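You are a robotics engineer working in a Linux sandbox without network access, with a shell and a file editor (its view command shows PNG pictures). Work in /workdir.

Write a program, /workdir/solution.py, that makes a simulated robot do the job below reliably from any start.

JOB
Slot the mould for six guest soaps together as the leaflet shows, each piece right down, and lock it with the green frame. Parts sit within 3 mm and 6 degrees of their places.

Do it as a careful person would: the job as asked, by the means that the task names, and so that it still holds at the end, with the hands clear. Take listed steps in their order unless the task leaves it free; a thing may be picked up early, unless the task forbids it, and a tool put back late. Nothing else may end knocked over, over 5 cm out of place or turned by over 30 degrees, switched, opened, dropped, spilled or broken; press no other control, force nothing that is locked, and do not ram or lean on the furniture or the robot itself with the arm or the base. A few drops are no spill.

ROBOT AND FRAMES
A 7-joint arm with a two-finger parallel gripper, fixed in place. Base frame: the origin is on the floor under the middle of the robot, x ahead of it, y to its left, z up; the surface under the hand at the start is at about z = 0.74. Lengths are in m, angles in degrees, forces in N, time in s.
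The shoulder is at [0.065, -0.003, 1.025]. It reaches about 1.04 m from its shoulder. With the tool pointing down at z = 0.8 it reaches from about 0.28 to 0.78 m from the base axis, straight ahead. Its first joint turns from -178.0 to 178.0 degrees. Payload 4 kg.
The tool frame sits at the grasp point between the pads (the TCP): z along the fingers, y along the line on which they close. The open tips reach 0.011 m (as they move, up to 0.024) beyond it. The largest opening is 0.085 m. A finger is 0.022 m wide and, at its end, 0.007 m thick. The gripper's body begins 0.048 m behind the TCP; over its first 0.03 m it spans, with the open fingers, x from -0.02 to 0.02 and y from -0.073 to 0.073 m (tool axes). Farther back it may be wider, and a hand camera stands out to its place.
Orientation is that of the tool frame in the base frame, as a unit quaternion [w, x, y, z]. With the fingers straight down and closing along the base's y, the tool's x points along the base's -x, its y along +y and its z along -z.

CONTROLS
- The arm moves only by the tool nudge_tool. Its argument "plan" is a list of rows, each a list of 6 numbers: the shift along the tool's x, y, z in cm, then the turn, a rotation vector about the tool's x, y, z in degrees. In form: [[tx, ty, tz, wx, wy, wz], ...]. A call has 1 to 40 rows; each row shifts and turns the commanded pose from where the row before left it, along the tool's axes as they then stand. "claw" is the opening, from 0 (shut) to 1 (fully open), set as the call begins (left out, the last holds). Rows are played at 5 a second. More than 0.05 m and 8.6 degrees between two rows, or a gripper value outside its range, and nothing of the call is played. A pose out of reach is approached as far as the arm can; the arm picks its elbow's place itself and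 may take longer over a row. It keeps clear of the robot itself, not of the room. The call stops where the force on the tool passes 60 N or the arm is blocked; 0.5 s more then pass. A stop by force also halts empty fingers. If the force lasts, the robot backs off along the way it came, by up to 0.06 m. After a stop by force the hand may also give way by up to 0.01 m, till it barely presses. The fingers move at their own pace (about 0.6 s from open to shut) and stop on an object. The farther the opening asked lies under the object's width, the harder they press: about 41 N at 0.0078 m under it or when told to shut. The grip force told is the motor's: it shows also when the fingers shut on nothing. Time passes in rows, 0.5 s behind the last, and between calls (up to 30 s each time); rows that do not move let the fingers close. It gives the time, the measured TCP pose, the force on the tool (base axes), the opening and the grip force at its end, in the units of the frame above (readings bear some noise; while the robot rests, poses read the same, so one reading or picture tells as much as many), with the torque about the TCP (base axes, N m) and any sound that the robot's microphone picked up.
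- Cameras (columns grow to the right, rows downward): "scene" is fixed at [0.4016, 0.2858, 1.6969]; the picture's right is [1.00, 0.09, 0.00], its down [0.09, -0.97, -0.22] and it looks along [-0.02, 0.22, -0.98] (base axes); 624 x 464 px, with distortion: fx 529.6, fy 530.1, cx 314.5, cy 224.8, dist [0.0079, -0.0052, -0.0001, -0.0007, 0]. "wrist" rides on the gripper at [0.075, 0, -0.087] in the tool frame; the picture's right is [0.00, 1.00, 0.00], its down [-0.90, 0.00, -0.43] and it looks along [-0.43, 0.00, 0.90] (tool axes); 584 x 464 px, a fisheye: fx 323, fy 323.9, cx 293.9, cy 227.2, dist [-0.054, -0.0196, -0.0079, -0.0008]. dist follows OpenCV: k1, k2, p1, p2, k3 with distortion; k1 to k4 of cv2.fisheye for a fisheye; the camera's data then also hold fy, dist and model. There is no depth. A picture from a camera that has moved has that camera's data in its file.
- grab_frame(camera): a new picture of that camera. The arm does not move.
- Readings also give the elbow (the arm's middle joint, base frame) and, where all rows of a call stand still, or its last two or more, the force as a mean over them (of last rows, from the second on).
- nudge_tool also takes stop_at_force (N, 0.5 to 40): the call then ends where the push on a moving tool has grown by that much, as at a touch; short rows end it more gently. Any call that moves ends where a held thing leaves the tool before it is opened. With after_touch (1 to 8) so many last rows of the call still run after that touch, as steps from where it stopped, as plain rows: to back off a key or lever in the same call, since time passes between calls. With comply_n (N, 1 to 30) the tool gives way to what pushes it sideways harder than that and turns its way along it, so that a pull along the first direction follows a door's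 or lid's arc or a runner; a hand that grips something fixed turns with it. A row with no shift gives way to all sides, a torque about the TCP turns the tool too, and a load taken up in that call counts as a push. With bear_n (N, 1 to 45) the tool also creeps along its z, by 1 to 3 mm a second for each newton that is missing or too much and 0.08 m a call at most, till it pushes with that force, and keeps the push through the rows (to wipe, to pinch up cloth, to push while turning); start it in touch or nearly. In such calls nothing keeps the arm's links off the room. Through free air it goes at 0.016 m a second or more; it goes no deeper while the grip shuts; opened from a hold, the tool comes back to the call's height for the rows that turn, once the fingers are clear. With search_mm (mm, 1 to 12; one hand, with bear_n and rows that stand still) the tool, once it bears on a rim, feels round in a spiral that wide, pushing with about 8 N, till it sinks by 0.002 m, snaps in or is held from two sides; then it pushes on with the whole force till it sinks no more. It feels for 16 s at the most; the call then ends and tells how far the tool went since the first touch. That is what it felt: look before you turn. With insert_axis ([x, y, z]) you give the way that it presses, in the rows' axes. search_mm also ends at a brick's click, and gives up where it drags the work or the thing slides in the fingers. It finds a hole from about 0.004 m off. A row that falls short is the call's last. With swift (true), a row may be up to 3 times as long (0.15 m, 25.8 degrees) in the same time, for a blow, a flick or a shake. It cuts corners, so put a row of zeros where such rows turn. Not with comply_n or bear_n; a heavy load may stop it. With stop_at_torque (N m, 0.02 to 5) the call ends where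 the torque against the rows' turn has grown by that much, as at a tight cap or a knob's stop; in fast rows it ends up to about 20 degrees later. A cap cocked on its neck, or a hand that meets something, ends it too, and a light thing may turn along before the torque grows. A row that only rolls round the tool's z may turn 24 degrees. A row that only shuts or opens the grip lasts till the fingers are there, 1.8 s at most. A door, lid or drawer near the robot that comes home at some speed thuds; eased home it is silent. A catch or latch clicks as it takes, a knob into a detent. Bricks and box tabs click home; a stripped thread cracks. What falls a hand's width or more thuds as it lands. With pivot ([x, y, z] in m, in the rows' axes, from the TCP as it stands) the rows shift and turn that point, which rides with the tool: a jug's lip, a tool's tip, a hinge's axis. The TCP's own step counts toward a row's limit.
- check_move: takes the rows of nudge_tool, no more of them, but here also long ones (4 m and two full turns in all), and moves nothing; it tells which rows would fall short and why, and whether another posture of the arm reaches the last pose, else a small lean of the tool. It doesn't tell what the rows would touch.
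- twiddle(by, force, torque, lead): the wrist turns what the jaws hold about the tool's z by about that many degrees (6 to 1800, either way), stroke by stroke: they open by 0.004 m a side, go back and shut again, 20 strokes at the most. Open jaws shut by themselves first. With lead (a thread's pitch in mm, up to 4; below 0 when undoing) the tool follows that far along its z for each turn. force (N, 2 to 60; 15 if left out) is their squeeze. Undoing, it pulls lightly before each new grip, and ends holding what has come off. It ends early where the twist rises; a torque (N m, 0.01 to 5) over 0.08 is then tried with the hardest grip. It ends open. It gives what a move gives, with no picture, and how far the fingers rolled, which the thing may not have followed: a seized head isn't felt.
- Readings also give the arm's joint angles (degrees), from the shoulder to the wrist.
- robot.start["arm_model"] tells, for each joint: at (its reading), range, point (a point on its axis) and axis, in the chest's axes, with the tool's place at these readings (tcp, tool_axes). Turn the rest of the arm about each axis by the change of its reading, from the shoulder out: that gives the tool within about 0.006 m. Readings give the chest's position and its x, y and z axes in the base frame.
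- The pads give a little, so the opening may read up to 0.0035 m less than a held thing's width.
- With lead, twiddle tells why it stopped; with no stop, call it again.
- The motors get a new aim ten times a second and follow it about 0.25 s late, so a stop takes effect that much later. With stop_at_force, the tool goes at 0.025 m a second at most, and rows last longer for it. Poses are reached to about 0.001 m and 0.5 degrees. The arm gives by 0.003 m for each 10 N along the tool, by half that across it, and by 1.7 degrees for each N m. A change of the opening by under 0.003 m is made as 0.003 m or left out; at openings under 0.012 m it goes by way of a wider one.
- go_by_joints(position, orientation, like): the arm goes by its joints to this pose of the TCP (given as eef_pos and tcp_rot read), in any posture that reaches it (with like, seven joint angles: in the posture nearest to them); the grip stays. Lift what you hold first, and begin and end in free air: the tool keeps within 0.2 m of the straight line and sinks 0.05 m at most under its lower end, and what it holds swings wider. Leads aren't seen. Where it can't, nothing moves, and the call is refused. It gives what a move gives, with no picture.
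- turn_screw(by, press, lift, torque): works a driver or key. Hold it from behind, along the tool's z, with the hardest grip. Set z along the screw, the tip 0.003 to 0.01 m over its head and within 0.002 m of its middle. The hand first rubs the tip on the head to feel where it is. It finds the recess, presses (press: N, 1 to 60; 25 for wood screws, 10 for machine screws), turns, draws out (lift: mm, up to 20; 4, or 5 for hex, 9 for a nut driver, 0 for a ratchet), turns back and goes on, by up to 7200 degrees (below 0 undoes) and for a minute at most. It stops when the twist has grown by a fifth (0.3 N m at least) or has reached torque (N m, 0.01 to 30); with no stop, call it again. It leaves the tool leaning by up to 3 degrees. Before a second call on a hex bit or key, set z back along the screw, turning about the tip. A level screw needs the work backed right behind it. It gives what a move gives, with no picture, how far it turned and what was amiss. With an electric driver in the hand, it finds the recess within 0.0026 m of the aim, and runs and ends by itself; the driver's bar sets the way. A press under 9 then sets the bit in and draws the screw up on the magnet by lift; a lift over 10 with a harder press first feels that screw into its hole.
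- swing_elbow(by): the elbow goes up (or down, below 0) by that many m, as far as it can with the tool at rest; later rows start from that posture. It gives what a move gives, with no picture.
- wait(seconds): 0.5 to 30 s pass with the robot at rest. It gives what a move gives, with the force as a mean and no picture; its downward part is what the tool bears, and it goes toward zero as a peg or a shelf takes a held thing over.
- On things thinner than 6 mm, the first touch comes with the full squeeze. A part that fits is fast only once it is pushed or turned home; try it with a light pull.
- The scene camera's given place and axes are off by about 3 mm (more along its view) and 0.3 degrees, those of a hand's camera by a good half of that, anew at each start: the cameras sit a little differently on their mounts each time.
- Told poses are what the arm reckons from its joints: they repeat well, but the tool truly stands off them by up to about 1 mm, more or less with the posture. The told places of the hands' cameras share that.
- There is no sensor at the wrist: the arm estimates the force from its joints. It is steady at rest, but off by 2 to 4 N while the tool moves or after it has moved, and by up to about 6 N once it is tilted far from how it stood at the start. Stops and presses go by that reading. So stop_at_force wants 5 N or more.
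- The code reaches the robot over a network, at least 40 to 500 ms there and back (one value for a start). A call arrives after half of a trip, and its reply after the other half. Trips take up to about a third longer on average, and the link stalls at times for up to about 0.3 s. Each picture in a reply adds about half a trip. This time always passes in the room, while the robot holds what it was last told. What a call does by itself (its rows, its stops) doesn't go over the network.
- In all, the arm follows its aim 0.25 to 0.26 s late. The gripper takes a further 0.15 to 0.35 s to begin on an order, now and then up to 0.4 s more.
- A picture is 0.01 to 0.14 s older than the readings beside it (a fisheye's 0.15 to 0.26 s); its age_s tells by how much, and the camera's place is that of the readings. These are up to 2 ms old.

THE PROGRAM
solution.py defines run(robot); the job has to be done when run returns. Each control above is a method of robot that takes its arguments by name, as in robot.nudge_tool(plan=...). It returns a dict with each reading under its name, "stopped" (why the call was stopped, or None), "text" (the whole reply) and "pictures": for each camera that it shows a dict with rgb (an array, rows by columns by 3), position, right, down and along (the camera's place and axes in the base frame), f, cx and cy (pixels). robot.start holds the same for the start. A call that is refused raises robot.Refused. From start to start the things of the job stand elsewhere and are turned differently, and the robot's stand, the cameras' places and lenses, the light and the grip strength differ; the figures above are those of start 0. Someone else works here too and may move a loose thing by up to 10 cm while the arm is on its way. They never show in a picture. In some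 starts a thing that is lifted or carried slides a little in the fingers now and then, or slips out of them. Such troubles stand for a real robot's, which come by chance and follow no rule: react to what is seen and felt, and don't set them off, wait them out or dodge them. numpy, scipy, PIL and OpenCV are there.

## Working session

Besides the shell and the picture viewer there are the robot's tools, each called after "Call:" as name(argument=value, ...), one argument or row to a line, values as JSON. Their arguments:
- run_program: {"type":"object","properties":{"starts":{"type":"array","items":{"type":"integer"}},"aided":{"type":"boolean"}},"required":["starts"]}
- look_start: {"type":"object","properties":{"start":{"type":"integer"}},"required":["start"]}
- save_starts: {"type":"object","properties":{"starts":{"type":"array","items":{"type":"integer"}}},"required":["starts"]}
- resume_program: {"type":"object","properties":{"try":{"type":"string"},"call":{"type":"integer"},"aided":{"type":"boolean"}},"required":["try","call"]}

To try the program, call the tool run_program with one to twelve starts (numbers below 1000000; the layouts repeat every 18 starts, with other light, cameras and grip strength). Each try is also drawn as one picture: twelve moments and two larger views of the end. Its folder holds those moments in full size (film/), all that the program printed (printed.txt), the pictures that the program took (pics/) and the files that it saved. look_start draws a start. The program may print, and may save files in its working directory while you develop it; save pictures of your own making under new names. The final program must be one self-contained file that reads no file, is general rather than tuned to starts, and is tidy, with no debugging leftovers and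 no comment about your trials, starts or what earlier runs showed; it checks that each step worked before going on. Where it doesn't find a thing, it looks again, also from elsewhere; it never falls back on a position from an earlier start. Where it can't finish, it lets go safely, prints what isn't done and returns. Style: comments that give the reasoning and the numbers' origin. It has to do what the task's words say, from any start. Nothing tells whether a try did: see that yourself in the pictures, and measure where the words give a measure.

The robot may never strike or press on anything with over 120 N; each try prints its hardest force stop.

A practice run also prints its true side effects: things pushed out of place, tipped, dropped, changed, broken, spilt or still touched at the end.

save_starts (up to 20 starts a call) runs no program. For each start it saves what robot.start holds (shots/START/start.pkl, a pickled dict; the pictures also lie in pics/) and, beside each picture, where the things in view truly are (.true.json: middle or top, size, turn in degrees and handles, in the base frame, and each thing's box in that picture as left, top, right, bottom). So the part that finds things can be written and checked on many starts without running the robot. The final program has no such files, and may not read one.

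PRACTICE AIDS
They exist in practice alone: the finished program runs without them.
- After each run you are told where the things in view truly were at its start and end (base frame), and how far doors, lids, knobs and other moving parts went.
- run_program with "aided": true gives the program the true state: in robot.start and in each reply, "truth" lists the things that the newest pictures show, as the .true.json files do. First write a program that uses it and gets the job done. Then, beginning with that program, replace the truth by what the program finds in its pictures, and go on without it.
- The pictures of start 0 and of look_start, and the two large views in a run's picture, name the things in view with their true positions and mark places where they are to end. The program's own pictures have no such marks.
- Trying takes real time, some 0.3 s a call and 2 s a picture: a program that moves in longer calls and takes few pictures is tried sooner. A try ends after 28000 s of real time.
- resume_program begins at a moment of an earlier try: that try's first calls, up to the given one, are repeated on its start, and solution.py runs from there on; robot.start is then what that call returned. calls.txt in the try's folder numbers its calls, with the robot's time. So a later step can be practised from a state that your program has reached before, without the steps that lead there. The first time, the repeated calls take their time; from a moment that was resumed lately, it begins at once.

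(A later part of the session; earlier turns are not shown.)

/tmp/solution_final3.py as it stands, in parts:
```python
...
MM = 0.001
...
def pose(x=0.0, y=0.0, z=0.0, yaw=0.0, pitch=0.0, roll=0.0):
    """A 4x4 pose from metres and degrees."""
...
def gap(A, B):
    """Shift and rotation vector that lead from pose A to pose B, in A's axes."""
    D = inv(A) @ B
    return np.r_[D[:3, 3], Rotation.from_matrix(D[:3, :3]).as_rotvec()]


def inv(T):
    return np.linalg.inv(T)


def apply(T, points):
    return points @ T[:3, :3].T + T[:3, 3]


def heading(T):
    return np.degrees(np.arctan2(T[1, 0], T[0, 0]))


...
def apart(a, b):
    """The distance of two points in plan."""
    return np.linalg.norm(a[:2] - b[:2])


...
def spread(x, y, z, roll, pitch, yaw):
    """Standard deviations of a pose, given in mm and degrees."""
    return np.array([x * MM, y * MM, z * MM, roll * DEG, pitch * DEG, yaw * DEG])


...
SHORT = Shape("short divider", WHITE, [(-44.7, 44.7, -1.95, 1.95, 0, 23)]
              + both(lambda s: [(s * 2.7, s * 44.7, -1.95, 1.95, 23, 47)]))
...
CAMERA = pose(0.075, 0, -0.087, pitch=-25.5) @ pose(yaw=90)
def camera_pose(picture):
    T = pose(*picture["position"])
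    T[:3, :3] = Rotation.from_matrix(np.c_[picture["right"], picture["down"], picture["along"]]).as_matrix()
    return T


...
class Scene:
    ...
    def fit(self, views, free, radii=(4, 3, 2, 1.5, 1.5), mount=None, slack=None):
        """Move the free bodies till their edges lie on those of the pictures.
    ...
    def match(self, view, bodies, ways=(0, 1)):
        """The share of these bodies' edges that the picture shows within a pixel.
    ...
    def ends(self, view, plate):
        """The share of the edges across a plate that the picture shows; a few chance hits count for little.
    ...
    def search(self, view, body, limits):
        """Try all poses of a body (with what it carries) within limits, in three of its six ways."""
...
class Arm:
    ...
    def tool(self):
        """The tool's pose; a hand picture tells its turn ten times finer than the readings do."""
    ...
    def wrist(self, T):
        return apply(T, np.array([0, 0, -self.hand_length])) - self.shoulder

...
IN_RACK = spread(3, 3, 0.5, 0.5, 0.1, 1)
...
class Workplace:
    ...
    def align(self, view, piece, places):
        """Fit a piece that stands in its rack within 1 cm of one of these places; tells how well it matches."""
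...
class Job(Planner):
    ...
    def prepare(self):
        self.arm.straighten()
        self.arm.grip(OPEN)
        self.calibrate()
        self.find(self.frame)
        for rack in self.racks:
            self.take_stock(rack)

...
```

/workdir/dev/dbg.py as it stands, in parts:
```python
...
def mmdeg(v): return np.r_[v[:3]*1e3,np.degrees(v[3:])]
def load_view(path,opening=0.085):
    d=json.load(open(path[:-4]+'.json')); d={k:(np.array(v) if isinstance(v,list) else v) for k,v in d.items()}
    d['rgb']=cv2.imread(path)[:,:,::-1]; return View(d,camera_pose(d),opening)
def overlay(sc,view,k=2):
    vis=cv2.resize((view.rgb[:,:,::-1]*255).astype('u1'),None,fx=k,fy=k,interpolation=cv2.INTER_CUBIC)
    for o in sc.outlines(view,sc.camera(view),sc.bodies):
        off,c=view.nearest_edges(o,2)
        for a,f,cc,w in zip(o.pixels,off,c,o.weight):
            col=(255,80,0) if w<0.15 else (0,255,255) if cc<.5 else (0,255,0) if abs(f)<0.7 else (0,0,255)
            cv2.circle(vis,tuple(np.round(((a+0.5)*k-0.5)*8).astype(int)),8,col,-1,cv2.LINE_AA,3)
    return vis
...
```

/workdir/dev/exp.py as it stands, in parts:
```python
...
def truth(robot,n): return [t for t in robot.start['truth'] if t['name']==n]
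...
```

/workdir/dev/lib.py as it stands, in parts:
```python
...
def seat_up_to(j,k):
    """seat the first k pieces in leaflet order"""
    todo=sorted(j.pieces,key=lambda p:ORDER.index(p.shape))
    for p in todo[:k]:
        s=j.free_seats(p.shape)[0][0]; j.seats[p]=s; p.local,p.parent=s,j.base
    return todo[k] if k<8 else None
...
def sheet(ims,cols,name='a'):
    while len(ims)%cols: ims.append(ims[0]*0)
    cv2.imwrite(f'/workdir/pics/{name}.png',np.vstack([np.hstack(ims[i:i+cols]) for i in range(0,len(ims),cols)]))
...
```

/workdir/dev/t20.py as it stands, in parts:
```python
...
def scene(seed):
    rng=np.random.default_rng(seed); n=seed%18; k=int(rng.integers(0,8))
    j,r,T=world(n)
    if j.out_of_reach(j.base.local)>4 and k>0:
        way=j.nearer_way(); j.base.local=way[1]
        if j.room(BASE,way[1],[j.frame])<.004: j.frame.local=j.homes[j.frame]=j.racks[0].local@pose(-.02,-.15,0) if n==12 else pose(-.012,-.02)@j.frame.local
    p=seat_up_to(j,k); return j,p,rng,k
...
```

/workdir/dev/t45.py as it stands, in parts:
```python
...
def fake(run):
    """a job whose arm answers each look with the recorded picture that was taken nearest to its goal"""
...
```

```bash
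cd /workdir; sed -n 965,1268p solution.py
```

```text
SLACK = spread(0.15, 0.15, 0.15, 0.02, 0.02, 0.02)     # between the told places of two hand pictures
GAP = 1.5 * MM        # between the hand and other things: the errors of arm and camera together
TIPPED = pose(z=0.0005, roll=7)       # a side pushed past its balance rests so on its groove's outer rim


class Unfinished(Exception):
    """The job cannot go on."""


def report(body, mishap):
    print(f"The {body.shape.name} {mishap}.")


def within(A, B, limits):
    return (np.abs(gap(A, B)) < limits).all()


class Workplace:
    """Where everything is, and the looking that keeps this true.

    A piece is in stock (at its home: a rack, or the table for the frame), held, seated, missing (not
    seen since it fell or was moved) or a stray (seen, but lying anyhow).
    """

    def __init__(self, robot):
        self.arm, self.scene = Arm(robot), Scene()
        self.rng = np.random.default_rng(0)
        origin = pose(z=TABLE_Z)
        self.base, self.frame = Body(BASE, origin), Body(FRAME, origin)
        long_rack, short_rack = self.racks = [Body(LONG_RACK, origin), Body(SHORT_RACK, origin)]
        self.pieces = [Body(shape, pose(0, y, 0.006), long_rack)
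                       for shape, y in ((SIDE, 0), (SIDE, -0.044), (LONG, 0.044))]
        self.pieces += [Body(shape, pose(x, y, 0.006), short_rack)
                        for shape, y in ((END, -0.023), (SHORT, 0.023)) for x in (0.061, -0.061)]
        self.pieces.append(self.frame)
        self.scene.bodies = [self.base] + self.racks + self.pieces
        self.homes, self.seats, self.missing, self.strays = {}, {}, [], []

    def family(self, body):
        return [b for b in self.scene.bodies if body in b.chain()]

    def others(self, body):
        return [b for b in self.scene.bodies if body not in b.chain()]

    def clear(self, shape, place, others, margin=GAP):
        return not any(clash(shape, place, other.shape, other.world(), margin) for other in others)

    def sides(self):
        return [piece for piece in self.seats if piece.shape is SIDE]

    def free_seats(self, shape):
        """The empty seats for a kind of piece, each way round that it fits: a side's grooves face inwards."""
        taken = [seat[:3, 3] for piece, seat in self.seats.items() if piece.shape is shape]
        return [[seat @ pose(yaw=turn) for turn in ((0,) if shape is SIDE else (0, 180))]
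                for seat in STEPS[ORDER.index(shape)][1] if all(apart(seat[:3, 3], t) > 0.01 for t in taken)]

    def tipped(self, piece):
        """Whether this is a side whose top is farther out than its groove's play explains."""
        top = apply(inv(self.seats[piece]) @ piece.local, piece.shape.high * [0, 0, 1])
        return piece.shape is SIDE and top[1] < -4 * MM

    def sits(self, piece, seat):
        """Whether a piece is right down in a seat: within the job's 3 mm, less what a picture may err by."""
        off = inv(self.base.local @ seat) @ piece.world()
        rise = (apply(off, piece.shape.points) - piece.shape.points)[:, 2].max()
        return rise < 2.3 * MM and within(np.eye(4), off, spread(3, 3, 3, 10, 3, 3))

    def beliefs(self, body):
        """How far a thing on the table, and each piece seated in it, may stand from where it was last seen."""
        free = {body: (ON_TABLE, level(body.local, TABLE_Z))}
        for piece, seat in self.seats.items():
            if piece.parent is body:
                expected = seat @ twist(np.clip(gap(seat, piece.local), -PLAY, PLAY))
                free[piece] = (IN_MOULD, expected @ TIPPED if self.tipped(piece) else expected)
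        return free

    def follow_side(self, view, side):
        """A side that no longer matches the picture has probably been tipped, or has fallen back."""
        share, before = self.scene.match(view, [side]), side.local
        if share < 0.6:
            side.local = self.seats[side] @ pose(roll=3.5)
            self.scene.search(view, side, spread(1.2, 0.8, 0, 5, 0, 0))
            self.scene.fit([view], {side: IN_MOULD}, radii=(2.5, 1.5))
            # With the frame round it, a side has no room to tip; the frame's own edges were taken for it.
            if (self.scene.match(view, [side]) < max(share + 0.2, 0.6)
                    or clash(SIDE, side.world(), FRAME, self.frame.world(view.tool), -MM)):
                side.local = before

    def shows(self, view, body, least):
        """Whether the picture bears out where a thing is believed to be."""
        family = self.family(body)
        if body in self.racks:
            # A rack's own edges are faint, and turned round it still fits half of its pieces. The two worst
            # tell: their shares add up to about 1.8 if it is right, and to 0.6 at the most if it is turned.
            return sum(sorted(self.scene.match(view, [piece]) for piece in family[1:])[:2]) > 0.8
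        # The base may be in its place although pieces have been knocked out of it.
        return self.scene.match(view, family) >= least or body is self.base and self.scene.match(view, [body]) >= 0.6

    def settle(self, view, body, reach=6, turn=2.5, least=0.5):
        """Fit a thing that lies within reach (mm) and turn of its last place; tells whether it is there."""
        before = {b: b.local for b in self.family(body)}
        self.scene.search(view, body, spread(reach, reach, 0, 0, 0, turn))
        self.scene.fit([view], {body: self.beliefs(body)[body]}, radii=(4, 3))
        for side in self.sides() if body is self.base else ():
            self.follow_side(view, side)
        self.scene.fit([view], self.beliefs(body), radii=(2.5, 2, 1.5, 1.5))
        there = self.shows(view, body, least)
        if not there:
            for b, local in before.items():
                b.local = local
        return there

    def align(self, view, piece, places):
        """Fit a piece that stands in its rack within 1 cm of one of these places; tells how well it matches."""
        tries = []
        # The rack's end is easily taken for the piece's own, so the fit begins at several points along it.
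        for place, along in product(places, (0, -4, 4, -8, 8)):
            piece.local = place @ pose(x=along * MM)
            self.scene.search(view, piece, spread(2, 3, 0, 0, 0, 1))
            self.scene.fit([view], {piece: IN_RACK})
            # Among fits that are about as good, the nearest wins.
            merit = self.scene.match(view, [piece]) + 0.5 * self.scene.ends(view, piece)
            tries.append((merit - 0.01 * abs(gap(place, piece.local)[0]) / MM, piece.local))
        piece.local = max(tries, key=lambda t: t[0])[1]
        return self.scene.match(view, [piece])

    def overhead(self, T, height=0.16, turn=0):
        """A tool pose from which the hand camera looks down on this place, from its far side."""
        x, y = T[:2, 3] - self.arm.shoulder[:2]
        return self.arm.within_reach(pose(*T[:2, 3], TABLE_Z + height, yaw=np.arctan2(y, x) / DEG + turn) @ FLIP)

    def look_round(self, T, height=0.16):
        """Pictures of a place from three sides."""
        views = []
        for turn in (-90, 0, 90):
            self.arm.travel(self.overhead(T, height, turn))
            views.append(self.arm.look())
        return views

    def survey(self):
        """Pictures of the whole work place: from where the arm is, then with the arm out to either side."""
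        fixed = self.arm.look("scene")
        yield fixed
        x, y, _ = fixed.focus() - self.arm.shoulder
        for aside in (-30, 30, 0):
            self.arm.travel(pose(*self.arm.shoulder[:2], TABLE_Z + 0.28, yaw=np.arctan2(y, x) / DEG + aside)
                            @ pose(x=0.45, pitch=-25) @ FLIP)
            yield from (self.arm.look("scene"), self.arm.look())

    def in_range(self, point):
        return 0.25 < apart(point, self.arm.shoulder) < 0.85

    def sightings(self, body):
        """Places at which a thing may be by its colours, each with a picture from above it."""
        for view in self.survey():
            for score, rough in self.scene.sweep(view, body, view.focus()):
                if score > 0.15 and self.in_range(rough[:3, 3]):
                    self.arm.travel(self.overhead(rough))
                    above = self.arm.look()
                    # Seen from afar and aslant it may be 2 cm off, so it is first looked for anew.
                    for _, place in self.scene.sweep(above, body, rough[:3, 3]):
                        if apart(place[:3, 3], rough[:3, 3]) < 0.12:
                            yield place, above
                    yield rough, above

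    def find(self, body):
        """Find a thing anywhere on the table, and make sure of it by its edges."""
        last = heading(body.local)
        for place, view in self.sightings(body):
            # The base looks the same turned by half a turn, but its seats are known by their side.
            turned = body is self.base and abs(wrap(heading(place) - last)) > 90
            body.local = place @ pose(yaw=180 * turned)
            if self.settle(view, body, reach=14, turn=5):
                self.homes[body] = body.local
                return
        raise Unfinished(f"the {body.shape.name} was not found")

    def calibrate(self):
        """Fit the hand camera's seat: only with the right one does the base stay put as the hand turns."""
        for _ in range(3):
            self.scene.mount = np.zeros(6)
            self.find(self.base)
            views = self.look_round(self.base.local, 0.14)
            if self.settle(views[1], self.base):
                self.scene.fit(views, self.beliefs(self.base), radii=(7, 5, 4, 3, 2, 1.5, 1.5),
                               mount=spread(2, 2, 2, 0.2, 0.2, 0.2), slack=SLACK)
                if min(self.scene.match(view, [self.base]) for view in views) > 0.6:
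                    return
        raise Unfinished("the hand camera's pictures of the base do not agree")

    def take_stock(self, rack):
        """Find a rack, then each piece in it by itself, and which way round it stands."""
        self.find(rack)
        self.arm.travel(self.overhead(rack.local))
        view = self.arm.look()
        for piece in self.family(rack)[1:]:
            place, piece.parent = piece.world(), None
            share = self.align(view, piece, [place, place @ pose(yaw=180)] if piece.shape is SIDE else [place])
            self.homes[piece] = level(piece.local, place[2, 3]) if share > 0.5 else place

    def audit(self, views, fresh=None):
        """Check the mould in these pictures; a piece that is not right down in its seat counts as missing."""
        if not self.settle(views[1], self.base, least=0.4):
            report(self.base, "is not where it was last seen")
            self.find(self.base)
            views = self.look_round(self.base.local)
        free = self.beliefs(self.base)
        if fresh is not None:
            free[fresh] = (spread(2, 2, 3, 2, 2, 1), self.seats[fresh])
        self.scene.fit(views, free, radii=(6, 4, 3, 2, 1.5, 1.5), slack=SLACK)
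        for piece in [p for p, seat in self.seats.items()
                      if not self.sits(p, seat) or max(self.scene.match(view, [p]) for view in views) < 0.4]:
            report(piece, "is not seen right down in its seat")
            self.lose(piece)

    # ------------------------------------------------------------ pieces that have gone astray

    def lose(self, piece):
        """Strike a piece from the scene; the search for it begins at its last place."""
        piece.local, piece.parent = piece.world(self.arm.tool), None
        self.scene.bodies.remove(piece)
        self.seats.pop(piece, None)
        self.strays = [p for p in self.strays if p is not piece]
        self.missing.append(piece)

    def make_out(self, piece, guesses, views, least):
        """Fit a missing piece from these poses, each turned over in all ways; tells whether it is there."""
        shape, last, tries = piece.shape, piece.local, [(0, piece.local)]
        middle = pose(z=shape.boxes[:, 1, 2].min() / 2 if shape is FRAME else shape.middle[2])
        self.scene.bodies.append(piece)
        for guess, yaw, roll in product(guesses, (0, 180), (0, 180)):
            piece.local = guess @ middle @ pose(yaw=yaw, roll=roll) @ inv(middle)
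            self.scene.fit(views, {piece: spread(6, 6, 6, 6, 6, 6)}, radii=(8, 6, 4, 3, 2, 1.5, 1.5))
            shares = [self.scene.match(view, [piece], (0, 1) if shape is FRAME else (0, 2)) for view in views]
            # One picture may be blocked. A piece that looks the same either way up is taken as upright.
            tries.append((np.average(np.sort(shares), weights=(0.3, 1, 1)) + 0.03 * piece.local[2, 2], piece.local))
        share, piece.local = max(tries, key=lambda t: t[0])
        if share < least:
            self.scene.bodies.remove(piece)
            piece.local = last
            return False
        self.regain(piece)
        return True

    def recheck(self, views, spot):
        """A falling piece may have knocked the loose ones round this spot."""
        for piece in self.pieces:
            if piece.parent is None and piece not in self.missing and apart(piece.local[:3, 3], spot) < 0.1:
                self.scene.fit(views, {piece: spread(2, 2, 0.5, 3, 0.5, 1)}, radii=(4, 3, 2, 1.5))
                if max(self.scene.match(view, [piece]) for view in views) < 0.35:
                    self.lose(piece)

    def locate(self):
        """Look for the piece that went missing last: at its last place, then at the patches of its colour
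        near and far. Tells whether it, or another one that was missing, has been found."""
        shape, searched = self.missing[-1].shape, []
        near = [apply(self.missing[-1].local, shape.middle)]
        far = (patch for view in self.survey() if view.on_hand
               for patch in Traces(self.scene, view, shape.hue).patches(shape))
        leads = (lead for lead in chain(near, far)
                 if self.in_range(lead) and all(apart(lead, spot) > 0.04 for spot in searched))
        for lead in islice(leads, 10):
            searched.append(lead)
            views = self.look_round(pose(*lead), 0.17)
            self.recheck(views, lead)
            for piece in self.missing[::-1]:
                # A pose that is some millimetres off can still match by half, so a quick guess must do better.
                guesses = [piece.local] if apart(piece.local[:3, 3], lead) < 0.1 else []
                if self.make_out(piece, guesses, views, least=0.75):
                    return True
                traces = [Traces(self.scene, view, piece.shape.hue) for view in views]
                patches = traces[1].patches(piece.shape)
                near += patches
                close = [patch for patch in patches if apart(patch, lead) < 0.13]
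                guesses += [hunt(traces, piece.shape, patch, self.rng) for patch in close[:1] + close[:3]]
                if self.make_out(piece, guesses, views, least=0.55):
                    return True
        return False

    def regain(self, piece):
        """Tell whether a piece that has been found is seated, in stock, or a stray."""
        self.missing.remove(piece)
        seat = next((s for s in chain(*self.free_seats(piece.shape)) if self.sits(piece, s)), None)
        if piece is self.frame and within(level(piece.local, TABLE_Z), piece.local, spread(1, 1, 2, 2, 2, 1)):
            self.homes[piece] = piece.local
        elif seat is not None:
            self.seats[piece] = seat
            piece.local, piece.parent = inv(self.base.local) @ piece.local, self.base
        elif not any(within(self.homes[piece] @ pose(yaw=turn), piece.local, spread(20, 3, 2.5, 12, 2, 3))
                     for turn in (0, 180)):
            self.strays.append(piece)
            # The fit may have sunk it a little into what it lies on, which would leave no room for the tips.
            lifts = [raised(piece.local, lift * MM) for lift in np.arange(0, 3, 0.25)]
            lifts = [place for place in lifts if piece.shape.lowest(place) > TABLE_Z] or lifts[-1:]
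            free = (place for place in lifts if self.clear(piece.shape, place, self.others(piece), -0.4 * MM))
            piece.local = next(free, lifts[0])


# ---------------------------------------------------------------- planning

OPEN = 0.026          # leaves 6 mm round the thickest grip and still fits into a cell of the mould
SPARE = 0.014         # of the arm's length is kept in hand, so that the elbow never locks straight
```

```bash
cd /workdir; sed -n 1620,2060p solution.py
```

```text
DITHER = [(0, 0), (0.3, 0.4), (0.5, -0.7), (0.5, 1.1), (1.0, 0), (-0.7, 0), (0.8, -1.4)]


class Moved(Exception):
    """The mould is not where it was last seen."""


def hovering(half, offset, heights):
    """A piece's pose over its seat from its lengthwise shift, its ends' shifts across and their heights."""
    shift, *across = offset
    return pose(shift, np.mean(across), np.mean(heights), yaw=(across[0] - across[1]) / (2 * half) / DEG,
                pitch=(heights[1] - heights[0]) / (2 * half) / DEG)


class Job(Planner):
    def __init__(self, robot):
        super().__init__(robot)
        # A held piece hangs on the pinch, which lies between the pads with its z pointing down the piece.
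        self.pinch, self.anchor = Body(None, PADS, HAND), PADS
        self.held, self.width, self.misses = None, 0.0, 0

    # ------------------------------------------------------------ taking and setting down

    @property
    def in_hand(self):
        return self.held.world(np.eye(4))

    def spot(self, view, piece):
        """Fit a piece that is about to be gripped; if it is not where it was last seen, look further."""
        if piece.parent is self.base or piece is self.frame:
            thing = piece.chain()[-1]
            there = self.settle(view, thing)
            if not there:
                report(thing, "is not where it was last seen")
                self.find(thing)
            return there
        before = piece.local
        there = self.align(view, piece, [before]) > 0.4
        if not there:
            report(piece, "is not where it was last seen")
            piece.local = before
            self.lose(piece)
        return there

    def close_on(self, piece, hold):
        """Look at an upright piece from just above, go down and shut the fingers; tells whether they hold it."""
        self.arm.travel(raised(piece.world() @ hold, 0.04), claw=claw(OPEN))
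        if not self.spot(self.arm.look(), piece):
            return False
        grasp = piece.world() @ hold
        self.arm.move(raised(grasp, 0.03))
        self.arm.trim()
        if self.arm.move(grasp, step=0.005, stop_at_force=10):
            self.arm.grip(0)
            if -3.5 * MM < self.arm.opening - FITS[piece.shape].thickness < 2 * MM:
                return True
        report(piece, "could not be gripped")
        self.let_go()
        self.lose(piece)
        return False

    def let_go(self, opening=OPEN):
        self.arm.grip(opening)
        self.arm.move(self.arm.aim @ pose(z=-0.045), step=0.015)

    def take(self, piece, in_hand, width):
        self.seats.pop(piece, None)
        self.pinch.local = self.anchor = PADS @ pose(pitch=np.arctan2(-in_hand[0, 2], -in_hand[2, 2]) / DEG)
        piece.parent, piece.local = self.pinch, inv(self.anchor) @ in_hand
        self.held, self.arm.holding, self.width = piece, True, width

    def pick(self, piece, hold):
        if not self.close_on(piece, hold):
            return False
        # The pads square the piece up between them; within their plane it stays as it stood.
        stood = gap(self.arm.tool @ PADS, piece.world() @ hold @ PADS) * IN_PLANE
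        self.take(piece, PADS @ twist(stood) @ inv(hold @ PADS), self.arm.opening)
        self.arm.move(raised(self.arm.aim, 0.025), step=0.008)
        return True

    def watch_held(self, view, slides=None):
        """Fit the held piece near its last place. Where it hangs clear, slides tells how far to look besides."""
        piece, pinch, leeway = self.held, self.pinch, FITS[self.held.shape].leeway
        if piece.shape is SIDE:
            # If its ledge slides out from between the pads, they close up and centre it anew.
            piece.local, self.width = piece.local @ pose(y=(self.arm.opening - self.width) / 2), self.arm.opening
        pinch.local = self.anchor
        self.scene.search(view, pinch, spread(0, 0, 3, 0, 0, 0))
        self.scene.fit([view], {pinch: (leeway, self.anchor)}, radii=(3, 2, 1.5, 1.5))
        if slides is not None:
            self.follow_slide(view, slides)

    def follow_slide(self, view, slides):
        """Look for the held piece farther down the pads, and take a clearly better fit there for a slide."""
        piece, pinch = self.held, self.pinch
        wide = FITS[piece.shape].leeway + slides * [0.15, 0, 1, 0, 1, 0]

        def merit():
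            # A plate's ends are easily confused with edges behind them, but then its thickness looks wrong.
            return self.scene.match(view, [piece]) - 0.1 * max(0, abs(self.scene.sag(view, piece)) / MM - 2)

        tries = [(merit() + 0.1, pinch.local)]
        pinch.local = pinch.local @ pose(z=0.005)
        for _ in range(2):
            pinch.local = pinch.local @ pose(z=self.scene.sag(view, piece))
        # First close to where its thickness puts it, then at all places at which the pads could still hold it.
        for start, limits in (pinch.local, slides / [3, 1, 3, 1, 1, 1]), (self.anchor @ pose(z=0.01), slides):
            pinch.local = start
            for scale in (1, 0.4):
                self.scene.search(view, pinch, limits * scale)
            self.scene.fit([view], {pinch: (wide, self.anchor)}, radii=(3, 2, 1.5, 1.5))
            tries.append((merit(), pinch.local))
        pinch.local = max(tries, key=lambda t: t[0])[1]
        slid = gap(self.anchor, pinch.local) * IN_PLANE
        if (np.abs(slid) > spread(1.5, 1.5, 1.5, 1, 1, 1)).any():
            pinch.local, piece.local = pinch.local @ inv(twist(slid)), twist(slid) @ piece.local
        if slid[2] > 2.5 * MM:
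            report(piece, f"has slid by {slid[2] / MM:.0f} mm in the fingers")

    def set_down(self, place, opening=OPEN):
        """Lower the held piece to a place and let go; if it is caught on a rack's rail, try a little aside."""
        piece = self.held
        if not self.arm.reach_round(raised(place @ inv(self.in_hand), 0.04)):
            raise Unfinished(f"a {piece.shape.name} could not be carried back")
        if place[2, 2] > 0.9:
            view = self.arm.look()
            self.watch_held(view, spread(5, 0, 14, 0, 8, 0))
        for across, turn in ((0, 0), (0.8, 0), (-0.8, 0), (0, 0.6), (0, -0.6), (1.6, 0), (-1.6, 0), (0, 0)):
            goal = place @ pose(y=across * MM, yaw=turn) @ inv(self.in_hand)
            self.arm.move(raised(goal, 0.018), step=0.008, stop_at_force=10)
            self.arm.trim()
            self.arm.move(raised(goal, -MM), step=0.003, stop_at_force=6)
            # The rails are 12 mm high.
            if self.arm.tool[2, 3] < goal[2, 3] + 6 * MM:
                break
        self.unhand()
        self.let_go(opening)

    def unhand(self):
        """The held piece is about to leave the hand, or has left it: a look will have to tell where it is."""
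        self.lose(self.held)
        self.held, self.arm.holding = None, False

    def put_back(self):
        self.set_down(min((self.homes[self.held] @ pose(yaw=turn) for turn in (0, 180)),
                          key=lambda place: self.strain(raised(place @ inv(self.in_hand), 0.04))))

    # ------------------------------------------------------------ putting things right

    def stand_up(self, side):
        """Set a tipped side upright by shutting the fingers on it where it should stand."""
        report(side, "has tipped and is set upright")
        hold = self.easiest_hold(side)
        self.arm.travel(raised(self.base.local @ self.seats[side] @ hold, 0.04), claw=0.5)
        if self.spot(self.arm.look(), side) and self.tipped(side):
            if self.arm.move(self.base.local @ self.seats[side] @ hold, step=0.005, stop_at_force=10):
                self.arm.grip(0)
                side.local = self.seats[side]
            self.let_go()
            self.settle(self.arm.look(), self.base)

    def take_out(self):
        """Undo the latest step, which stands in the way of an earlier one."""
        piece = max(self.seats, key=lambda p: ORDER.index(p.shape))
        report(piece, "is in the way and is taken out again")
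        if self.pick(piece, self.easiest_hold(piece)):
            self.arm.move(raised(self.arm.aim, 0.03), step=0.008)
            self.put_back()

    def rescue(self, piece, avoid=()):
        """Take a stray one step back towards its home; tells whether there was a way to."""
        grasp, place = self.way_back(piece, list(avoid), self.misses)
        if grasp is None:
            return False
        if self.arm.reach_round(piece.local @ grasp.entry @ pose(z=-0.035), claw=claw(grasp.opening)):
            view = self.arm.look()
            self.scene.fit([view], {piece: spread(0.7, 0.7, 0.7, 0.3, 0.3, 0.3)}, radii=(4, 3, 2, 1.5))
            self.arm.move(piece.local @ grasp.entry @ pose(z=-0.027))
            self.arm.trim()
            self.arm.move(piece.local @ grasp.entry, step=0.003, stop_at_force=8)
            if within(piece.local @ grasp.entry, self.arm.tool, spread(5, 5, 5, 5, 5, 5)):
                shut = piece.local @ grasp.shut
                self.arm.move(shut, step=0.003, stop_at_force=8)
                self.arm.grip(0)
                self.take(piece, inv(grasp.squared), grasp.width)
                lifted = self.arm.move(raised(shut, 0.04), step=0.005, stop_at_force=20)
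                # A side is 5 mm thinner below its ledge, and the pads give by up to 3.5 mm.
                if lifted and -9 * MM < self.arm.opening - grasp.width < 3 * MM:
                    self.set_down(place, grasp.opening)
                    self.misses = 0
                    return True
                self.arm.move(shut, step=0.005, stop_at_force=8)
                self.unhand()
            self.let_go(grasp.opening)
        if piece not in self.missing:
            self.lose(piece)
        self.misses += 1
        return True

    def slide(self, piece):
        """Press on a stray that is hemmed in and slide it out; tells whether there was a way to."""
        press, shift = self.way_out(piece)
        if press is None:
            return False
        if self.arm.reach_round(raised(press, 0.03), claw=0):
            self.arm.move(raised(press, -MM), step=0.003, stop_at_force=6)
            if self.arm.tool[2, 3] < press[2, 3] + 6 * MM:
                # The force reading errs by up to 4 N in motion, so 8 N are sure to keep the tips down.
                self.arm.move(shift @ self.arm.aim, step=0.004, bear_n=8)
                piece.local, self.arm.aim = shift @ piece.local, self.arm.tool
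            self.arm.move(raised(self.arm.aim, 0.04), step=0.01)
            self.arm.trim()
        self.lose(piece)
        self.misses = 0
        return True

    def clear_up(self):
        """Get at a stray, the uppermost first; if need be, by moving the frame or undoing a step."""
        strays = sorted(self.strays, key=lambda p: -apply(p.local, p.shape.middle)[2])
        ways = (self.rescue, self.slide) if self.misses < 3 else (self.slide, self.rescue)
        for way, stray in product(ways, strays):
            spot = stray.local[:3, 3]
            if way(stray):
                # It may have borne or hidden its neighbours.
                for other in [p for p in self.strays if apart(p.local[:3, 3], spot) < 0.15]:
                    self.lose(other)
                return
        stray = strays[0]
        to_frame, to_base = (self.room(stray.shape, stray.local, [b]) for b in (self.frame, self.base))
        loose = self.frame not in strays and self.frame not in self.seats
        if loose and 0 < to_frame < 0.08 and self.rescue(self.frame, avoid=[Body(FRAME, self.frame.local)]):
            return
        if to_base > 0.03 or not self.seats or self.frame in strays:
            raise Unfinished(f"a {stray.shape.name} lies where the hand cannot take it")
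        self.take_out()
        self.lose(stray)

    def bring_near(self):
        """Draw the mould in by a side till every seat is within reach; the frame may have to make way first."""
        way = self.nearer_way()
        if min(self.room(BASE, place, [self.frame]) for place in way) < 4 * MM:
            if self.rescue(self.frame, avoid=[Body(BASE, place) for place in way]):
                return
        side = min(self.sides(), key=lambda p: apart(p.world()[:3, 3], self.arm.shoulder))
        if self.close_on(side, self.easiest_hold(side)):
            start = self.arm.tool
            self.arm.move(pose(*(way[1] - self.base.local)[:2, 3]) @ self.arm.aim, step=0.005, stop_at_force=20)
            self.base.local = pose(*(self.arm.tool - start)[:2, 3]) @ self.base.local
            self.let_go()
            if not self.settle(self.arm.look(), self.base, turn=5):
                self.find(self.base)

    # ------------------------------------------------------------ fitting

    def drift(self, piece, seat):
        """How far the parts that receive the piece stand off their places: x and y at its two ends."""
        fit = FITS[piece.shape]
        if fit.guide is None:
            return np.zeros((2, 2))
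        guides = [p for p in self.seats if p.shape is fit.guide]
        drifts = []
        for mark in apply(seat, fit.marks):
            guide = min(guides, key=lambda p: apart(self.seats[p][:3, 3], mark))
            drifts.append(apply(inv(seat) @ guide.local @ inv(self.seats[guide]), mark)[:2])
        drifts = np.reshape(drifts - fit.marks[:, :2], (2, -1, 2)).mean(1)
        drifts[:, 1] += (drifts[:, 1] - drifts[:, 1].mean()) * (fit.half / fit.marks[0, 0] - 1)
        return drifts

    def insert(self, piece, seat):
        """Lower the held piece into its seat; tells whether it got there.

        Nothing is chamfered and the play is under a millimetre, about the arm's own step. So the piece
        goes in one end first, that end shifted clear of its wall; then it is shifted back to bring the
        other end clear, and levelled. Each of these steps is a light touch that a picture checks. If the
        piece was caught on a rim, it is lifted out and tried again a little to one side.
        """
        fit = FITS[piece.shape]
        # The end that the camera sees best goes first.
        lead_end = pose(yaw=0 if (inv(self.in_hand) @ CAMERA)[0, 3] > 0 else 180)
        seat = seat @ lead_end
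        tips = np.array([[fit.half, 0, 0], [-fit.half, 0, 0]])

        def tool_at(heights, offset=(0, 0, 0), by=slice(None)):
            offset = np.r_[rest[by].mean(), self.drift(piece, seat)[:, 1]] + offset
            return self.base.local @ seat @ hovering(fit.half, offset, heights) @ lead_end @ inv(self.in_hand)

        def ends_seen(clear=False):
            view = self.arm.look()
            self.watch_held(view, spread(3, 0, 12, 0, 3, 0) if clear else None)
            if not self.settle(view, self.base, reach=4, turn=1.5, least=0.5 if clear else 0.2):
                raise Moved
            ends = apply(inv(self.base.local @ seat) @ piece.world(view.tool) @ lead_end, tips) - tips
            ends[:, :2] -= self.drift(piece, seat)
            return ends

        rim = fit.rims[0]
        low, high = rim - DIP, rim + CLEAR
        # Each stage: the lengthwise shift, the ends that come down on a rim, their heights before and after.
        stages = [(-fit.lead, [0], (high, high + DIP + CLEAR), (low, high)), (fit.lead, [1], (low, high), (low, low))]
        stages += [(0, [0, 1], (r + CLEAR,) * 2, (r - DIP,) * 2) for r in fit.rims[1:]]
        rest = self.drift(piece, seat)[:, 0]
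        # The first look is from above the mould's 63 mm, in case someone has moved it.
        self.arm.travel(tool_at((max(rim + 0.025, 0.07 - seat[2, 3]),) * 2), pivot=self.in_hand)
        ends_seen(clear=True)
        fails, sense = [0] * len(stages), [1] * len(stages)
        n, aside = 0, np.zeros(2)
        while n < len(stages):
            if max(fails) == len(DITHER) or any(map(self.tipped, self.sides())):
                return False
            shift, entering, before, after = stages[n]
            along, across = np.multiply(DITHER[fails[n]], MM)
            # The second end is tried round the line on which the first went in.
            aside = aside * (n == 1) + across * sense[n] * np.array([n != 1, 1])
            offset = np.r_[shift + along * (np.sign(shift) or 1), aside]
            upthrust = self.arm.upthrust
            self.arm.move(tool_at(before, offset, entering), step=0.004, stop_at_force=12)
            if n == 0:
                self.arm.trim()
                ends_seen()
                rest, upthrust = self.drift(piece, seat)[:, 0], self.arm.upthrust
            free = self.arm.move(tool_at(after, offset, entering), step=0.002, stop_at_force=8)
            ends = ends_seen()
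            # At rest, the force reading wanders by about 2 N from one small move to the next. The way down to
            # a second rim is longer, so force and heights are given twice the margin there.
            margin = 2 if n > 1 else 1
            entered = (free and self.arm.upthrust < upthrust + 2.8 * margin
                       and (ends[:, 2] < np.add(after, 0.45 * DIP * margin)).all())
            if entered and n == 1 and fit.guide is SIDE and piece is not self.frame:
                # An end that missed its groove is not caught: it pushes the light side out by the 2.15 mm
                # that it should reach into the groove, and would tip it further down.
                self.arm.move(tool_at((rim - 0.012,) * 2), step=0.003, stop_at_force=8)
                ends_seen()
                entered = ((self.drift(piece, seat)[:, 0] - rest) * [1, -1]).max() < 1.2 * MM
            if entered:
                n += 1
                continue
            if fails[n] == 0:
                sense[n] = -np.sign(ends[entering, 1].mean())
            fails[n], n = fails[n] + 1, 0
            self.arm.move(raised(self.arm.aim, tool_at((rim + 0.02,) * 2)[2, 3] - self.arm.aim[2, 3]), step=0.005)
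            ends_seen(clear=True)
        self.arm.move(tool_at((min(after[0], fit.release + 5 * MM),) * 2), step=0.004, stop_at_force=12)
        self.arm.move(tool_at((fit.release,) * 2), step=0.002, stop_at_force=12)
        # Well under the last rim nothing is left to catch it; the check after letting go tells the rest.
        return (ends_seen()[:, 2] < min(0.4 * fit.rims[-1], 0.01)).all()

    def place(self, piece, seat):
        """Try a few times to get the held piece into its seat; tells whether it is there."""
        for _ in range(3):
            if any(map(self.tipped, self.sides())):
                break
            try:
                if self.insert(piece, seat):
                    return True
            except Moved:
                report(self.base, "is not where it was last seen")
                self.find(self.base)
                if self.seat_strain(piece.shape, self.base.local @ seat, inv(self.in_hand)) > 8:
                    break
        return False

    def fit_next(self, shape):
        piece, hold, seat = self.plan(shape)
        if not self.pick(piece, hold):
            return
        if not self.place(piece, seat):
            report(piece, "did not go in and is put back")
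            return self.put_back()
        piece.local, piece.parent = level(inv(self.base.local) @ piece.world(self.arm.tool), seat[2, 3]), self.base
        self.seats[piece], self.held = seat, None
        self.let_go()
        # A second picture, from 6 cm aside, tells the piece's height.
        above, here = self.arm.look(), self.arm.aim
        inward = np.sign((inv(here) @ self.base.local)[1, 3] or 1)
        self.arm.travel(raised(here, TABLE_Z + 0.15 - here[2, 3]) @ pose(y=0.06 * inward))
        self.audit([above, self.arm.look()], fresh=piece)

    # ------------------------------------------------------------ the whole

    def step(self):
        """Do the most urgent thing: first whatever has gone wrong, then the leaflet's next step."""
        due = next(shape for shape in ORDER if self.free_seats(shape))
        if self.missing and self.locate():
            if self.seats and not self.missing:
                self.audit(self.look_round(self.base.local))
        elif self.strays:
            self.clear_up()
        elif self.missing:
            raise Unfinished(f"the {self.missing[0].shape.name} has gone astray and was not found")
        elif any(ORDER.index(piece.shape) > ORDER.index(due) for piece in self.seats):
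            self.take_out()
        elif any(map(self.tipped, self.sides())):
            self.stand_up(next(filter(self.tipped, self.sides())))
        elif self.seats and self.out_of_reach(self.base.local) > 4:
            self.bring_near()
        else:
            self.fit_next(due)

    def prepare(self):
        self.arm.straighten()
        self.arm.grip(OPEN)
        self.calibrate()
        self.find(self.frame)
        for rack in self.racks:
            self.take_stock(rack)

    def assemble(self):
        # Eight steps do it if nothing goes wrong, and a fallen piece takes about six more.
        for _ in range(80):
            if len(self.seats) == len(self.pieces):
                return
            try:
                self.step()
            except Dropped:
                report(self.held, "has slipped out of the fingers")
                self.unhand()
        raise Unfinished("too many tries have failed")

    def withdraw(self):
        """Set down gently whatever is still held, and take the hand clear."""
        if self.held is not None:
            self.arm.holding = False
            home = raised(self.homes[self.held] @ inv(self.in_hand), 0.04)
            if self.arm.manages(home):
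                self.arm.reach_round(home)
            height = self.held.shape.lowest(self.held.world(self.arm.tool)) - TABLE_Z
            self.arm.move(raised(self.arm.aim, -height), step=0.003, stop_at_force=6)
            self.let_go(max(OPEN, self.arm.opening + 0.01))
        self.arm.move(self.arm.aloft(self.arm.aim))


def run(robot):
    job = Job(robot)
    try:
        job.prepare()
        job.assemble()
        print("The mould is together and locked.")
    except (Unfinished, robot.Refused) as reason:
        left = ", ".join(piece.shape.name for piece in job.pieces if piece not in job.seats)
        print(f"Not done: {reason}. Not in the mould: {left}.")
    job.withdraw()
```

```bash
cd /workdir; cat runs/043_start3288/printed.txt | head -60; ls runs/043_start3288; grep -n "" runs/043_start3288/calls.txt | sed -n 262,312p | cut -c1-220
```

```text
The short divider did not go in and is put back.
The side has tipped and is set upright.
The mould is together and locked.
calls.txt
film
film.png
pics
printed.txt
solution.py
262:262 390.5 s nudge_tool
263:263 391.5 s wait
264:264 391.6 s grab_frame
265:265 392.8 s nudge_tool
266:266 394.2 s nudge_tool
267:267 395.2 s wait
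268:268 395.3 s grab_frame
269:269 397.4 s nudge_tool
270:270 398.4 s wait
271:271 398.5 s grab_frame
272:272 400.3 s nudge_tool
273:273 401.4 s wait
274:274 401.4 s grab_frame
275:275 403.3 s nudge_tool
276:276 404.4 s wait
277:277 404.4 s grab_frame
278:278 405.8 s nudge_tool
279:279 407.2 s nudge_tool
280:280 408.2 s wait
281:281 408.3 s grab_frame
282:282 410.6 s nudge_tool
283:283 411.7 s wait
284:284 411.7 s grab_frame
285:285 413.7 s nudge_tool
286:286 414.8 s wait
287:287 414.9 s grab_frame
288:288 416.9 s nudge_tool
289:289 417.9 s wait
290:290 418.0 s grab_frame
291:291 419.2 s nudge_tool
292:292 420.8 s nudge_tool
293:293 421.8 s wait
294:294 421.9 s grab_frame
295:295 424.0 s nudge_tool
296:296 425.1 s wait
297:297 425.1 s grab_frame
298:298 427.2 s nudge_tool
299:299 428.2 s wait
300:300 428.3 s grab_frame
301:301 430.5 s nudge_tool
302:302 431.5 s wait
303:303 431.6 s grab_frame
304:304 432.9 s nudge_tool
305:305 434.3 s nudge_tool
306:306 435.4 s wait
307:307 435.4 s grab_frame
308:308 437.2 s nudge_tool
309:309 438.2 s wait
310:310 438.3 s grab_frame
311:311 440.9 s nudge_tool
312:312 441.9 s wait
```

```bash
mkdir -p /tmp/scratch; cd /tmp/scratch; nproc; cat /workdir/dev/t45.py; cat /workdir/dev/lib.py | head -120; grep -n "IN_RACK =" /workdir/solution.py
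```

```text
2
exec(open('/workdir/dev/lib.py').read())
from multiprocessing import Pool
cv2.setNumThreads(1)
snap=lambda *a:None; say=lambda *a:None
def fake(run):
    """a job whose arm answers each look with the recorded picture that was taken nearest to its goal"""
    n=int(run.split('start')[1]); truth,r,_=world(n%18); j=Job(r); P=[]; S=[]
    for f in sorted(glob.glob(f'/workdir/runs/{run}/pics/*.json'))[2:]:
        if 'scene' in f: S.append(f[:-4]+'png'); continue
        T=camera_pose(json.load(open(f)))@inv(CAMERA)
        if T[2,3]<.85: break
        P.append((T,f[:-4]+'png'))
    j.used=[]
    def travel(goal,**k): j.goal=goal; return True
    def look(camera='wrist'):
        f=S[0] if camera=='scene' else min(P,key=lambda p:np.linalg.norm(gap(p[0],j.goal)*[1,1,1,.1,.1,.1]))[1]
        j.used.append(os.path.basename(f)[:3]); return load_view(f,.026)
    j.arm.look,j.arm.travel=look,travel; j.arm.grip=j.arm.straighten=lambda *a,**k:True
    return j,truth
def opening(run):
    j,truth=fake(run); t=time.time(); j.prepare()
    err=[min((apply(inv(q.local),p.local[:3,3])*1e3 for q in truth.pieces if q.shape is p.shape),key=np.linalg.norm)[:2] for p in j.pieces]
    return run,' '.join(j.used),'worst piece',np.abs(err).max(0),'%.0f s'%(time.time()-t)
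def later(run):
    """sweep + settle for the half-built mould in the audit pictures and in the last scene picture"""
    j,truth=fake(run); j.prepare(); out=[]
    fs=[f for f in sorted(glob.glob(f'/workdir/runs/{run}/pics/*wrist.json')) if abs((camera_pose(json.load(open(f)))@inv(CAMERA))[2,3]-.89)<.002]
    if len(fs)<8: return run,len(fs)
    for k,f in ((2,fs[1]),(4,fs[3]),(6,fs[5]),(8,fs[-1])):
        j.seats={}; seat_up_to(j,k); v=load_view(f[:-4]+'png',.026); c=j.scene.sweep(v,j.base,np.r_[v.tool[:2,3],TABLE_Z]); j.base.local=c[0][1]
        ok=j.settle(v,j.base,reach=14,turn=5); out.append('k%d %.2f %s %s'%(k,c[0][0],ok,mmdeg(gap(c[0][1],j.base.local))[[0,1,5]].round(0)))
    d=json.load(open(f'/workdir/runs/{run}/pics/000_scene.json')); d['rgb']=cv2.imread(sorted(glob.glob(f'/workdir/runs/{run}/film/*.png'))[-1])[:,:,::-1]
    v=View(d,camera_pose(d),.026); c=j.scene.sweep(v,j.base,v.focus()); out.append('scene %.2f %s'%(c[0][0],mmdeg(gap(c[0][1],j.base.local))[[0,1,5]].round(0)))
    return run,' | '.join(out)
if __name__=='__main__':
    runs=[os.path.basename(d) for d in sorted(glob.glob('/workdir/runs/03[5-9]*')) if os.path.isdir(d+'/pics')]
    for fn in (opening,later):
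        for x in Pool(2).map(fn,runs): print(*x)
import sys,time
for f in ('p1_model','p2_vision','p3_arm','dbg','p4_place','p5_plan','p6_job'): exec(compile(open(f'/workdir/dev/{f}.py').read(),f,'exec'))
class R:
    Refused=Exception
def world(n):
    r=R(); r.start=pickle.load(open(f'/workdir/shots/{n}/start.pkl','rb')); j=Job(r)
    T=json.load(open(glob.glob(f'/workdir/shots/{n}/pics/*scene.true.json')[0]))
    T=T if isinstance(T,list) else T['things']
    g=lambda name:[t for t in T if t['name']==name]
    b=g('mould base')[0]; j.base.local=pose(*b['centre'][:2],.74,b['yaw'])
    f=g('clamping frame')[0]; j.frame.local=pose(*f['centre'][:2],.74,f['yaw'])
    l=np.array(g('long divider')[0]['centre'][:2]); ss=sorted([np.array(t['centre'][:2]) for t in g('mould side')],key=lambda c:np.linalg.norm(c-l))
    d=l-ss[0]; yaw=np.degrees(np.arctan2(d[1],d[0]))-90
    j.racks[0].local=pose(*l,.74,yaw)@pose(y=-.044)
    e=np.mean([t['centre'][:2] for t in g('mould end')],0); s=np.mean([t['centre'][:2] for t in g('short divider')],0); d=s-e
    j.racks[1].local=pose(*(e+s)/2,.74,np.degrees(np.arctan2(d[1],d[0]))-90)
    for p in j.pieces[:-1]: p.local,p.parent=p.world(),None
    j.homes={p:p.local for p in j.pieces}
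    return j,r,T
def seat_up_to(j,k):
    """seat the first k pieces in leaflet order"""
    todo=sorted(j.pieces,key=lambda p:ORDER.index(p.shape))
    for p in todo[:k]:
        s=j.free_seats(p.shape)[0][0]; j.seats[p]=s; p.local,p.parent=s,j.base
    return todo[k] if k<8 else None
def snapfile(run,n): return (glob.glob(f'/workdir/runs/{run}/snap{n:03d}.pkl')+glob.glob(f'/workdir/runs/{run}/*/snap{n:03d}.pkl'))[0]
def job_from(run,n):
    sc,v=unsnap(snapfile(run,n)); j,_,_=world(int(run.split('start')[1])%18)
    j.scene=sc; b=sc.bodies; j.base=b[0]; j.racks=b[1:3]; old=j.pieces; j.pieces=b[3:]; j.frame=next((p for p in b if p.shape is FRAME),None)
    j.homes={p:next(o.local for o in old if o.shape is p.shape) for p in j.pieces}
    for p in j.pieces:
        if p.parent is j.base:
            cands=[s@pose(yaw=a) for k,ss in STEPS if k is p.shape for s in ss for a in (0,180)]
            j.seats[p]=min(cands,key=lambda s:np.linalg.norm(gap(s,p.local)*[1,1,1,.1,.1,.1]))
        if p.parent is HAND: j.held=p
    return j,v
def sheet(ims,cols,name='a'):
    while len(ims)%cols: ims.append(ims[0]*0)
    cv2.imwrite(f'/workdir/pics/{name}.png',np.vstack([np.hstack(ims[i:i+cols]) for i in range(0,len(ims),cols)]))
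def evid(t):
    e=t.evidence; return cv2.resize(np.uint8(np.dstack([np.clip(-e,0,1)*120,np.clip(e,0,1)*255,np.clip(e,0,1)*255])),None,fx=2,fy=2,interpolation=0)
962:IN_RACK = spread(3, 3, 0.5, 0.5, 0.1, 1)
```

```bash
cd /tmp/scratch; cat > /workdir/dev/t53.py <<'E'
exec(open('/workdir/dev/t45.py').read().split("if __name__")[0])
run='043_start3288'; j,truth=fake(run); j.prepare(); V=lambda n,o=.003:load_view(f'/workdir/runs/{run}/pics/{n:03d}_wrist.png',o)
for p in j.pieces:
    q=min((q for q in truth.pieces if q.shape is p.shape),key=lambda q:apart(q.local[:3,3],p.local[:3,3]))
    print(p.shape.name,(apply(inv(q.local),p.local[:3,3])*1e3).round(1))
for r,t in zip(j.racks,truth.racks): print('rack',mmdeg(gap(t.local,r.local)))
j.base.local=pose(.528,.411,j.base.local[2,3],-143); seat_up_to(j,4); j.frame.local=pose(0,-1,.74)
fs=sorted(glob.glob(f'/workdir/runs/{run}/pics/*wrist.json'))
for f in fs:
    n=int(os.path.basename(f)[:3])
    if 250<n<285:
        T=camera_pose(json.load(open(f)))@inv(CAMERA); print(n,(T[:3,3]*1e3).round(1),round(heading(T),1))
E
python3 /workdir/dev/t53.py; grep -n "grab_frame" /workdir/runs/043_start3288/calls.txt | sed -n 40,70p
```

```text
side [-1.1  0.8 -0.2]
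side [-1.1  1.  -0.2]
long divider [-1.3  1.1  0.1]
end [ 0.   0.6 -0.8]
end [-0.5  0.1 -0.5]
short divider [-0.5  1.  -0.7]
short divider [-0.8 -0.2 -0.6]
frame [-0.2  1.3 -0.4]
rack [-1.29  1.28 -0.19  0.25  0.12  0.02]
rack [-0.97  0.36 -0.7   0.01  0.02  0.47]
254 [599.1 465.1 843. ] 127.1
258 [599.2 465.6 836.5] 127.1
262 [599.4 466.1 804.3] 127.1
266 [601.5 462.  849. ] 127.1
269 [553.9 426.2 890.1] 127.2
273 [659.1 160.5 830.3] 45.0
280 [505.1 394.8 873.2] 127.1
283 [502.7 397.5 856.9] 127.0
139:139 234.8 s grab_frame
146:146 249.1 s grab_frame
149:149 253.8 s grab_frame
152:152 257.0 s grab_frame
156:156 260.8 s grab_frame
160:160 264.5 s grab_frame
164:164 268.9 s grab_frame
167:167 271.8 s grab_frame
170:170 277.0 s grab_frame
177:177 287.9 s grab_frame
180:180 291.2 s grab_frame
183:183 294.4 s grab_frame
187:187 298.2 s grab_frame
190:190 300.9 s grab_frame
194:194 305.9 s grab_frame
198:198 309.8 s grab_frame
201:201 312.7 s grab_frame
204:204 318.5 s grab_frame
211:211 329.6 s grab_frame
214:214 332.9 s grab_frame
217:217 336.1 s grab_frame
221:221 340.1 s grab_frame
224:224 342.8 s grab_frame
228:228 347.8 s grab_frame
232:232 352.0 s grab_frame
235:235 355.1 s grab_frame
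238:238 360.8 s grab_frame
245:245 371.9 s grab_frame
248:248 375.2 s grab_frame
251:251 378.4 s grab_frame
255:255 382.4 s grab_frame
```

```bash
cd /tmp/scratch; cat > /workdir/dev/t53.py <<'E'
exec(open('/workdir/dev/t45.py').read().split("if __name__")[0])
run='043_start3288'; j,truth=fake(run); j.prepare(); V=lambda n,o=.003:load_view(f'/workdir/runs/{run}/pics/{n:03d}_wrist.png',o)
j.base.local=pose(.528,.411,j.base.local[2,3],-143); seat_up_to(j,4); j.frame.local=pose(0,-1,.74)
ims=[]
for first in (273,423):
    v=V(first,.026); piece=min((p for p in j.pieces if p.shape is SHORT and p.parent is None),key=lambda p:apart(p.local[:3,3],v.tool[:3,3])); was=piece.local
    q=min((q for q in truth.pieces if q.shape is piece.shape),key=lambda q:apart(q.local[:3,3],was[:3,3]))
    print(first,'was vs truth',mmdeg(gap(q.local,was)).round(1),'tool in piece',apply(inv(was),v.tool[:3,3])*1e3, 'camera in piece',apply(inv(was),v.told[:3,3])*1e3)
    ims.append(overlay(j.scene,v,2)[150:850,330:850])
    for along in (0,-4,4,-8,8):
        piece.local=was@pose(x=along*MM); j.scene.search(v,piece,spread(2,3,0,0,0,1)); j.scene.fit([v],{piece:IN_RACK})
        print(along,mmdeg(gap(was,piece.local)).round(1),'match %.2f ends %.2f'%(j.scene.match(v,[piece]),j.scene.ends(v,piece)))
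    j.align(v,piece,[was]); print('->',mmdeg(gap(was,piece.local)).round(1)); ims.append(overlay(j.scene,v,2)[150:850,330:850]); piece.local=was
    ims.append(cv2.resize(np.uint8(v.rgb[:,:,::-1]*255),None,fx=2,fy=2)[150:850,330:850])
sheet(ims,3)
E
python3 /workdir/dev/t53.py
```

```text
273 was vs truth [-0.5  1.  -0.7  0.2  0.   0.3] tool in piece [-0.09 -0.37 85.04] camera in piece [-74.68  -0.66 172.39]
0 [-0.6  0.   0.1 -0.  -0.  -0.1] match 0.80 ends 0.37
-4 [-5.   0.1 -0.   0.1 -0.  -0.1] match 0.85 ends 0.39
4 [ 5.4  0.   0.  -0.   0.  -0. ] match 0.78 ends 0.16
-8 [-8.5  0.1 -0.   0.  -0.  -0.1] match 0.78 ends 0.17
8 [ 5.6  0.   0.  -0.  -0.  -0.1] match 0.79 ends 0.32
-> [-5.   0.1 -0.   0.1 -0.  -0.1]
423 was vs truth [-0.5  1.  -0.7  0.2  0.   0.3] tool in piece [ 1.63  0.55 85.7 ] camera in piece [-72.92   0.69 173.09]
0 [ 1.2  0.2  0.1 -0.  -0.   0.2] match 1.00 ends 0.79
-4 [-3.8  0.2 -0.  -0.   0.   0.2] match 0.79 ends 0.26
4 [ 1.2  0.2  0.1 -0.  -0.   0.2] match 0.97 ends 0.74
-8 [-6.7  0.2 -0.  -0.  -0.   0.2] match 0.77 ends 0.18
8 [ 6.8 -0.1  0.  -0.3  0.   0.2] match 0.75 ends 0.23
-> [ 1.2  0.2  0.1 -0.  -0.   0.2]
```

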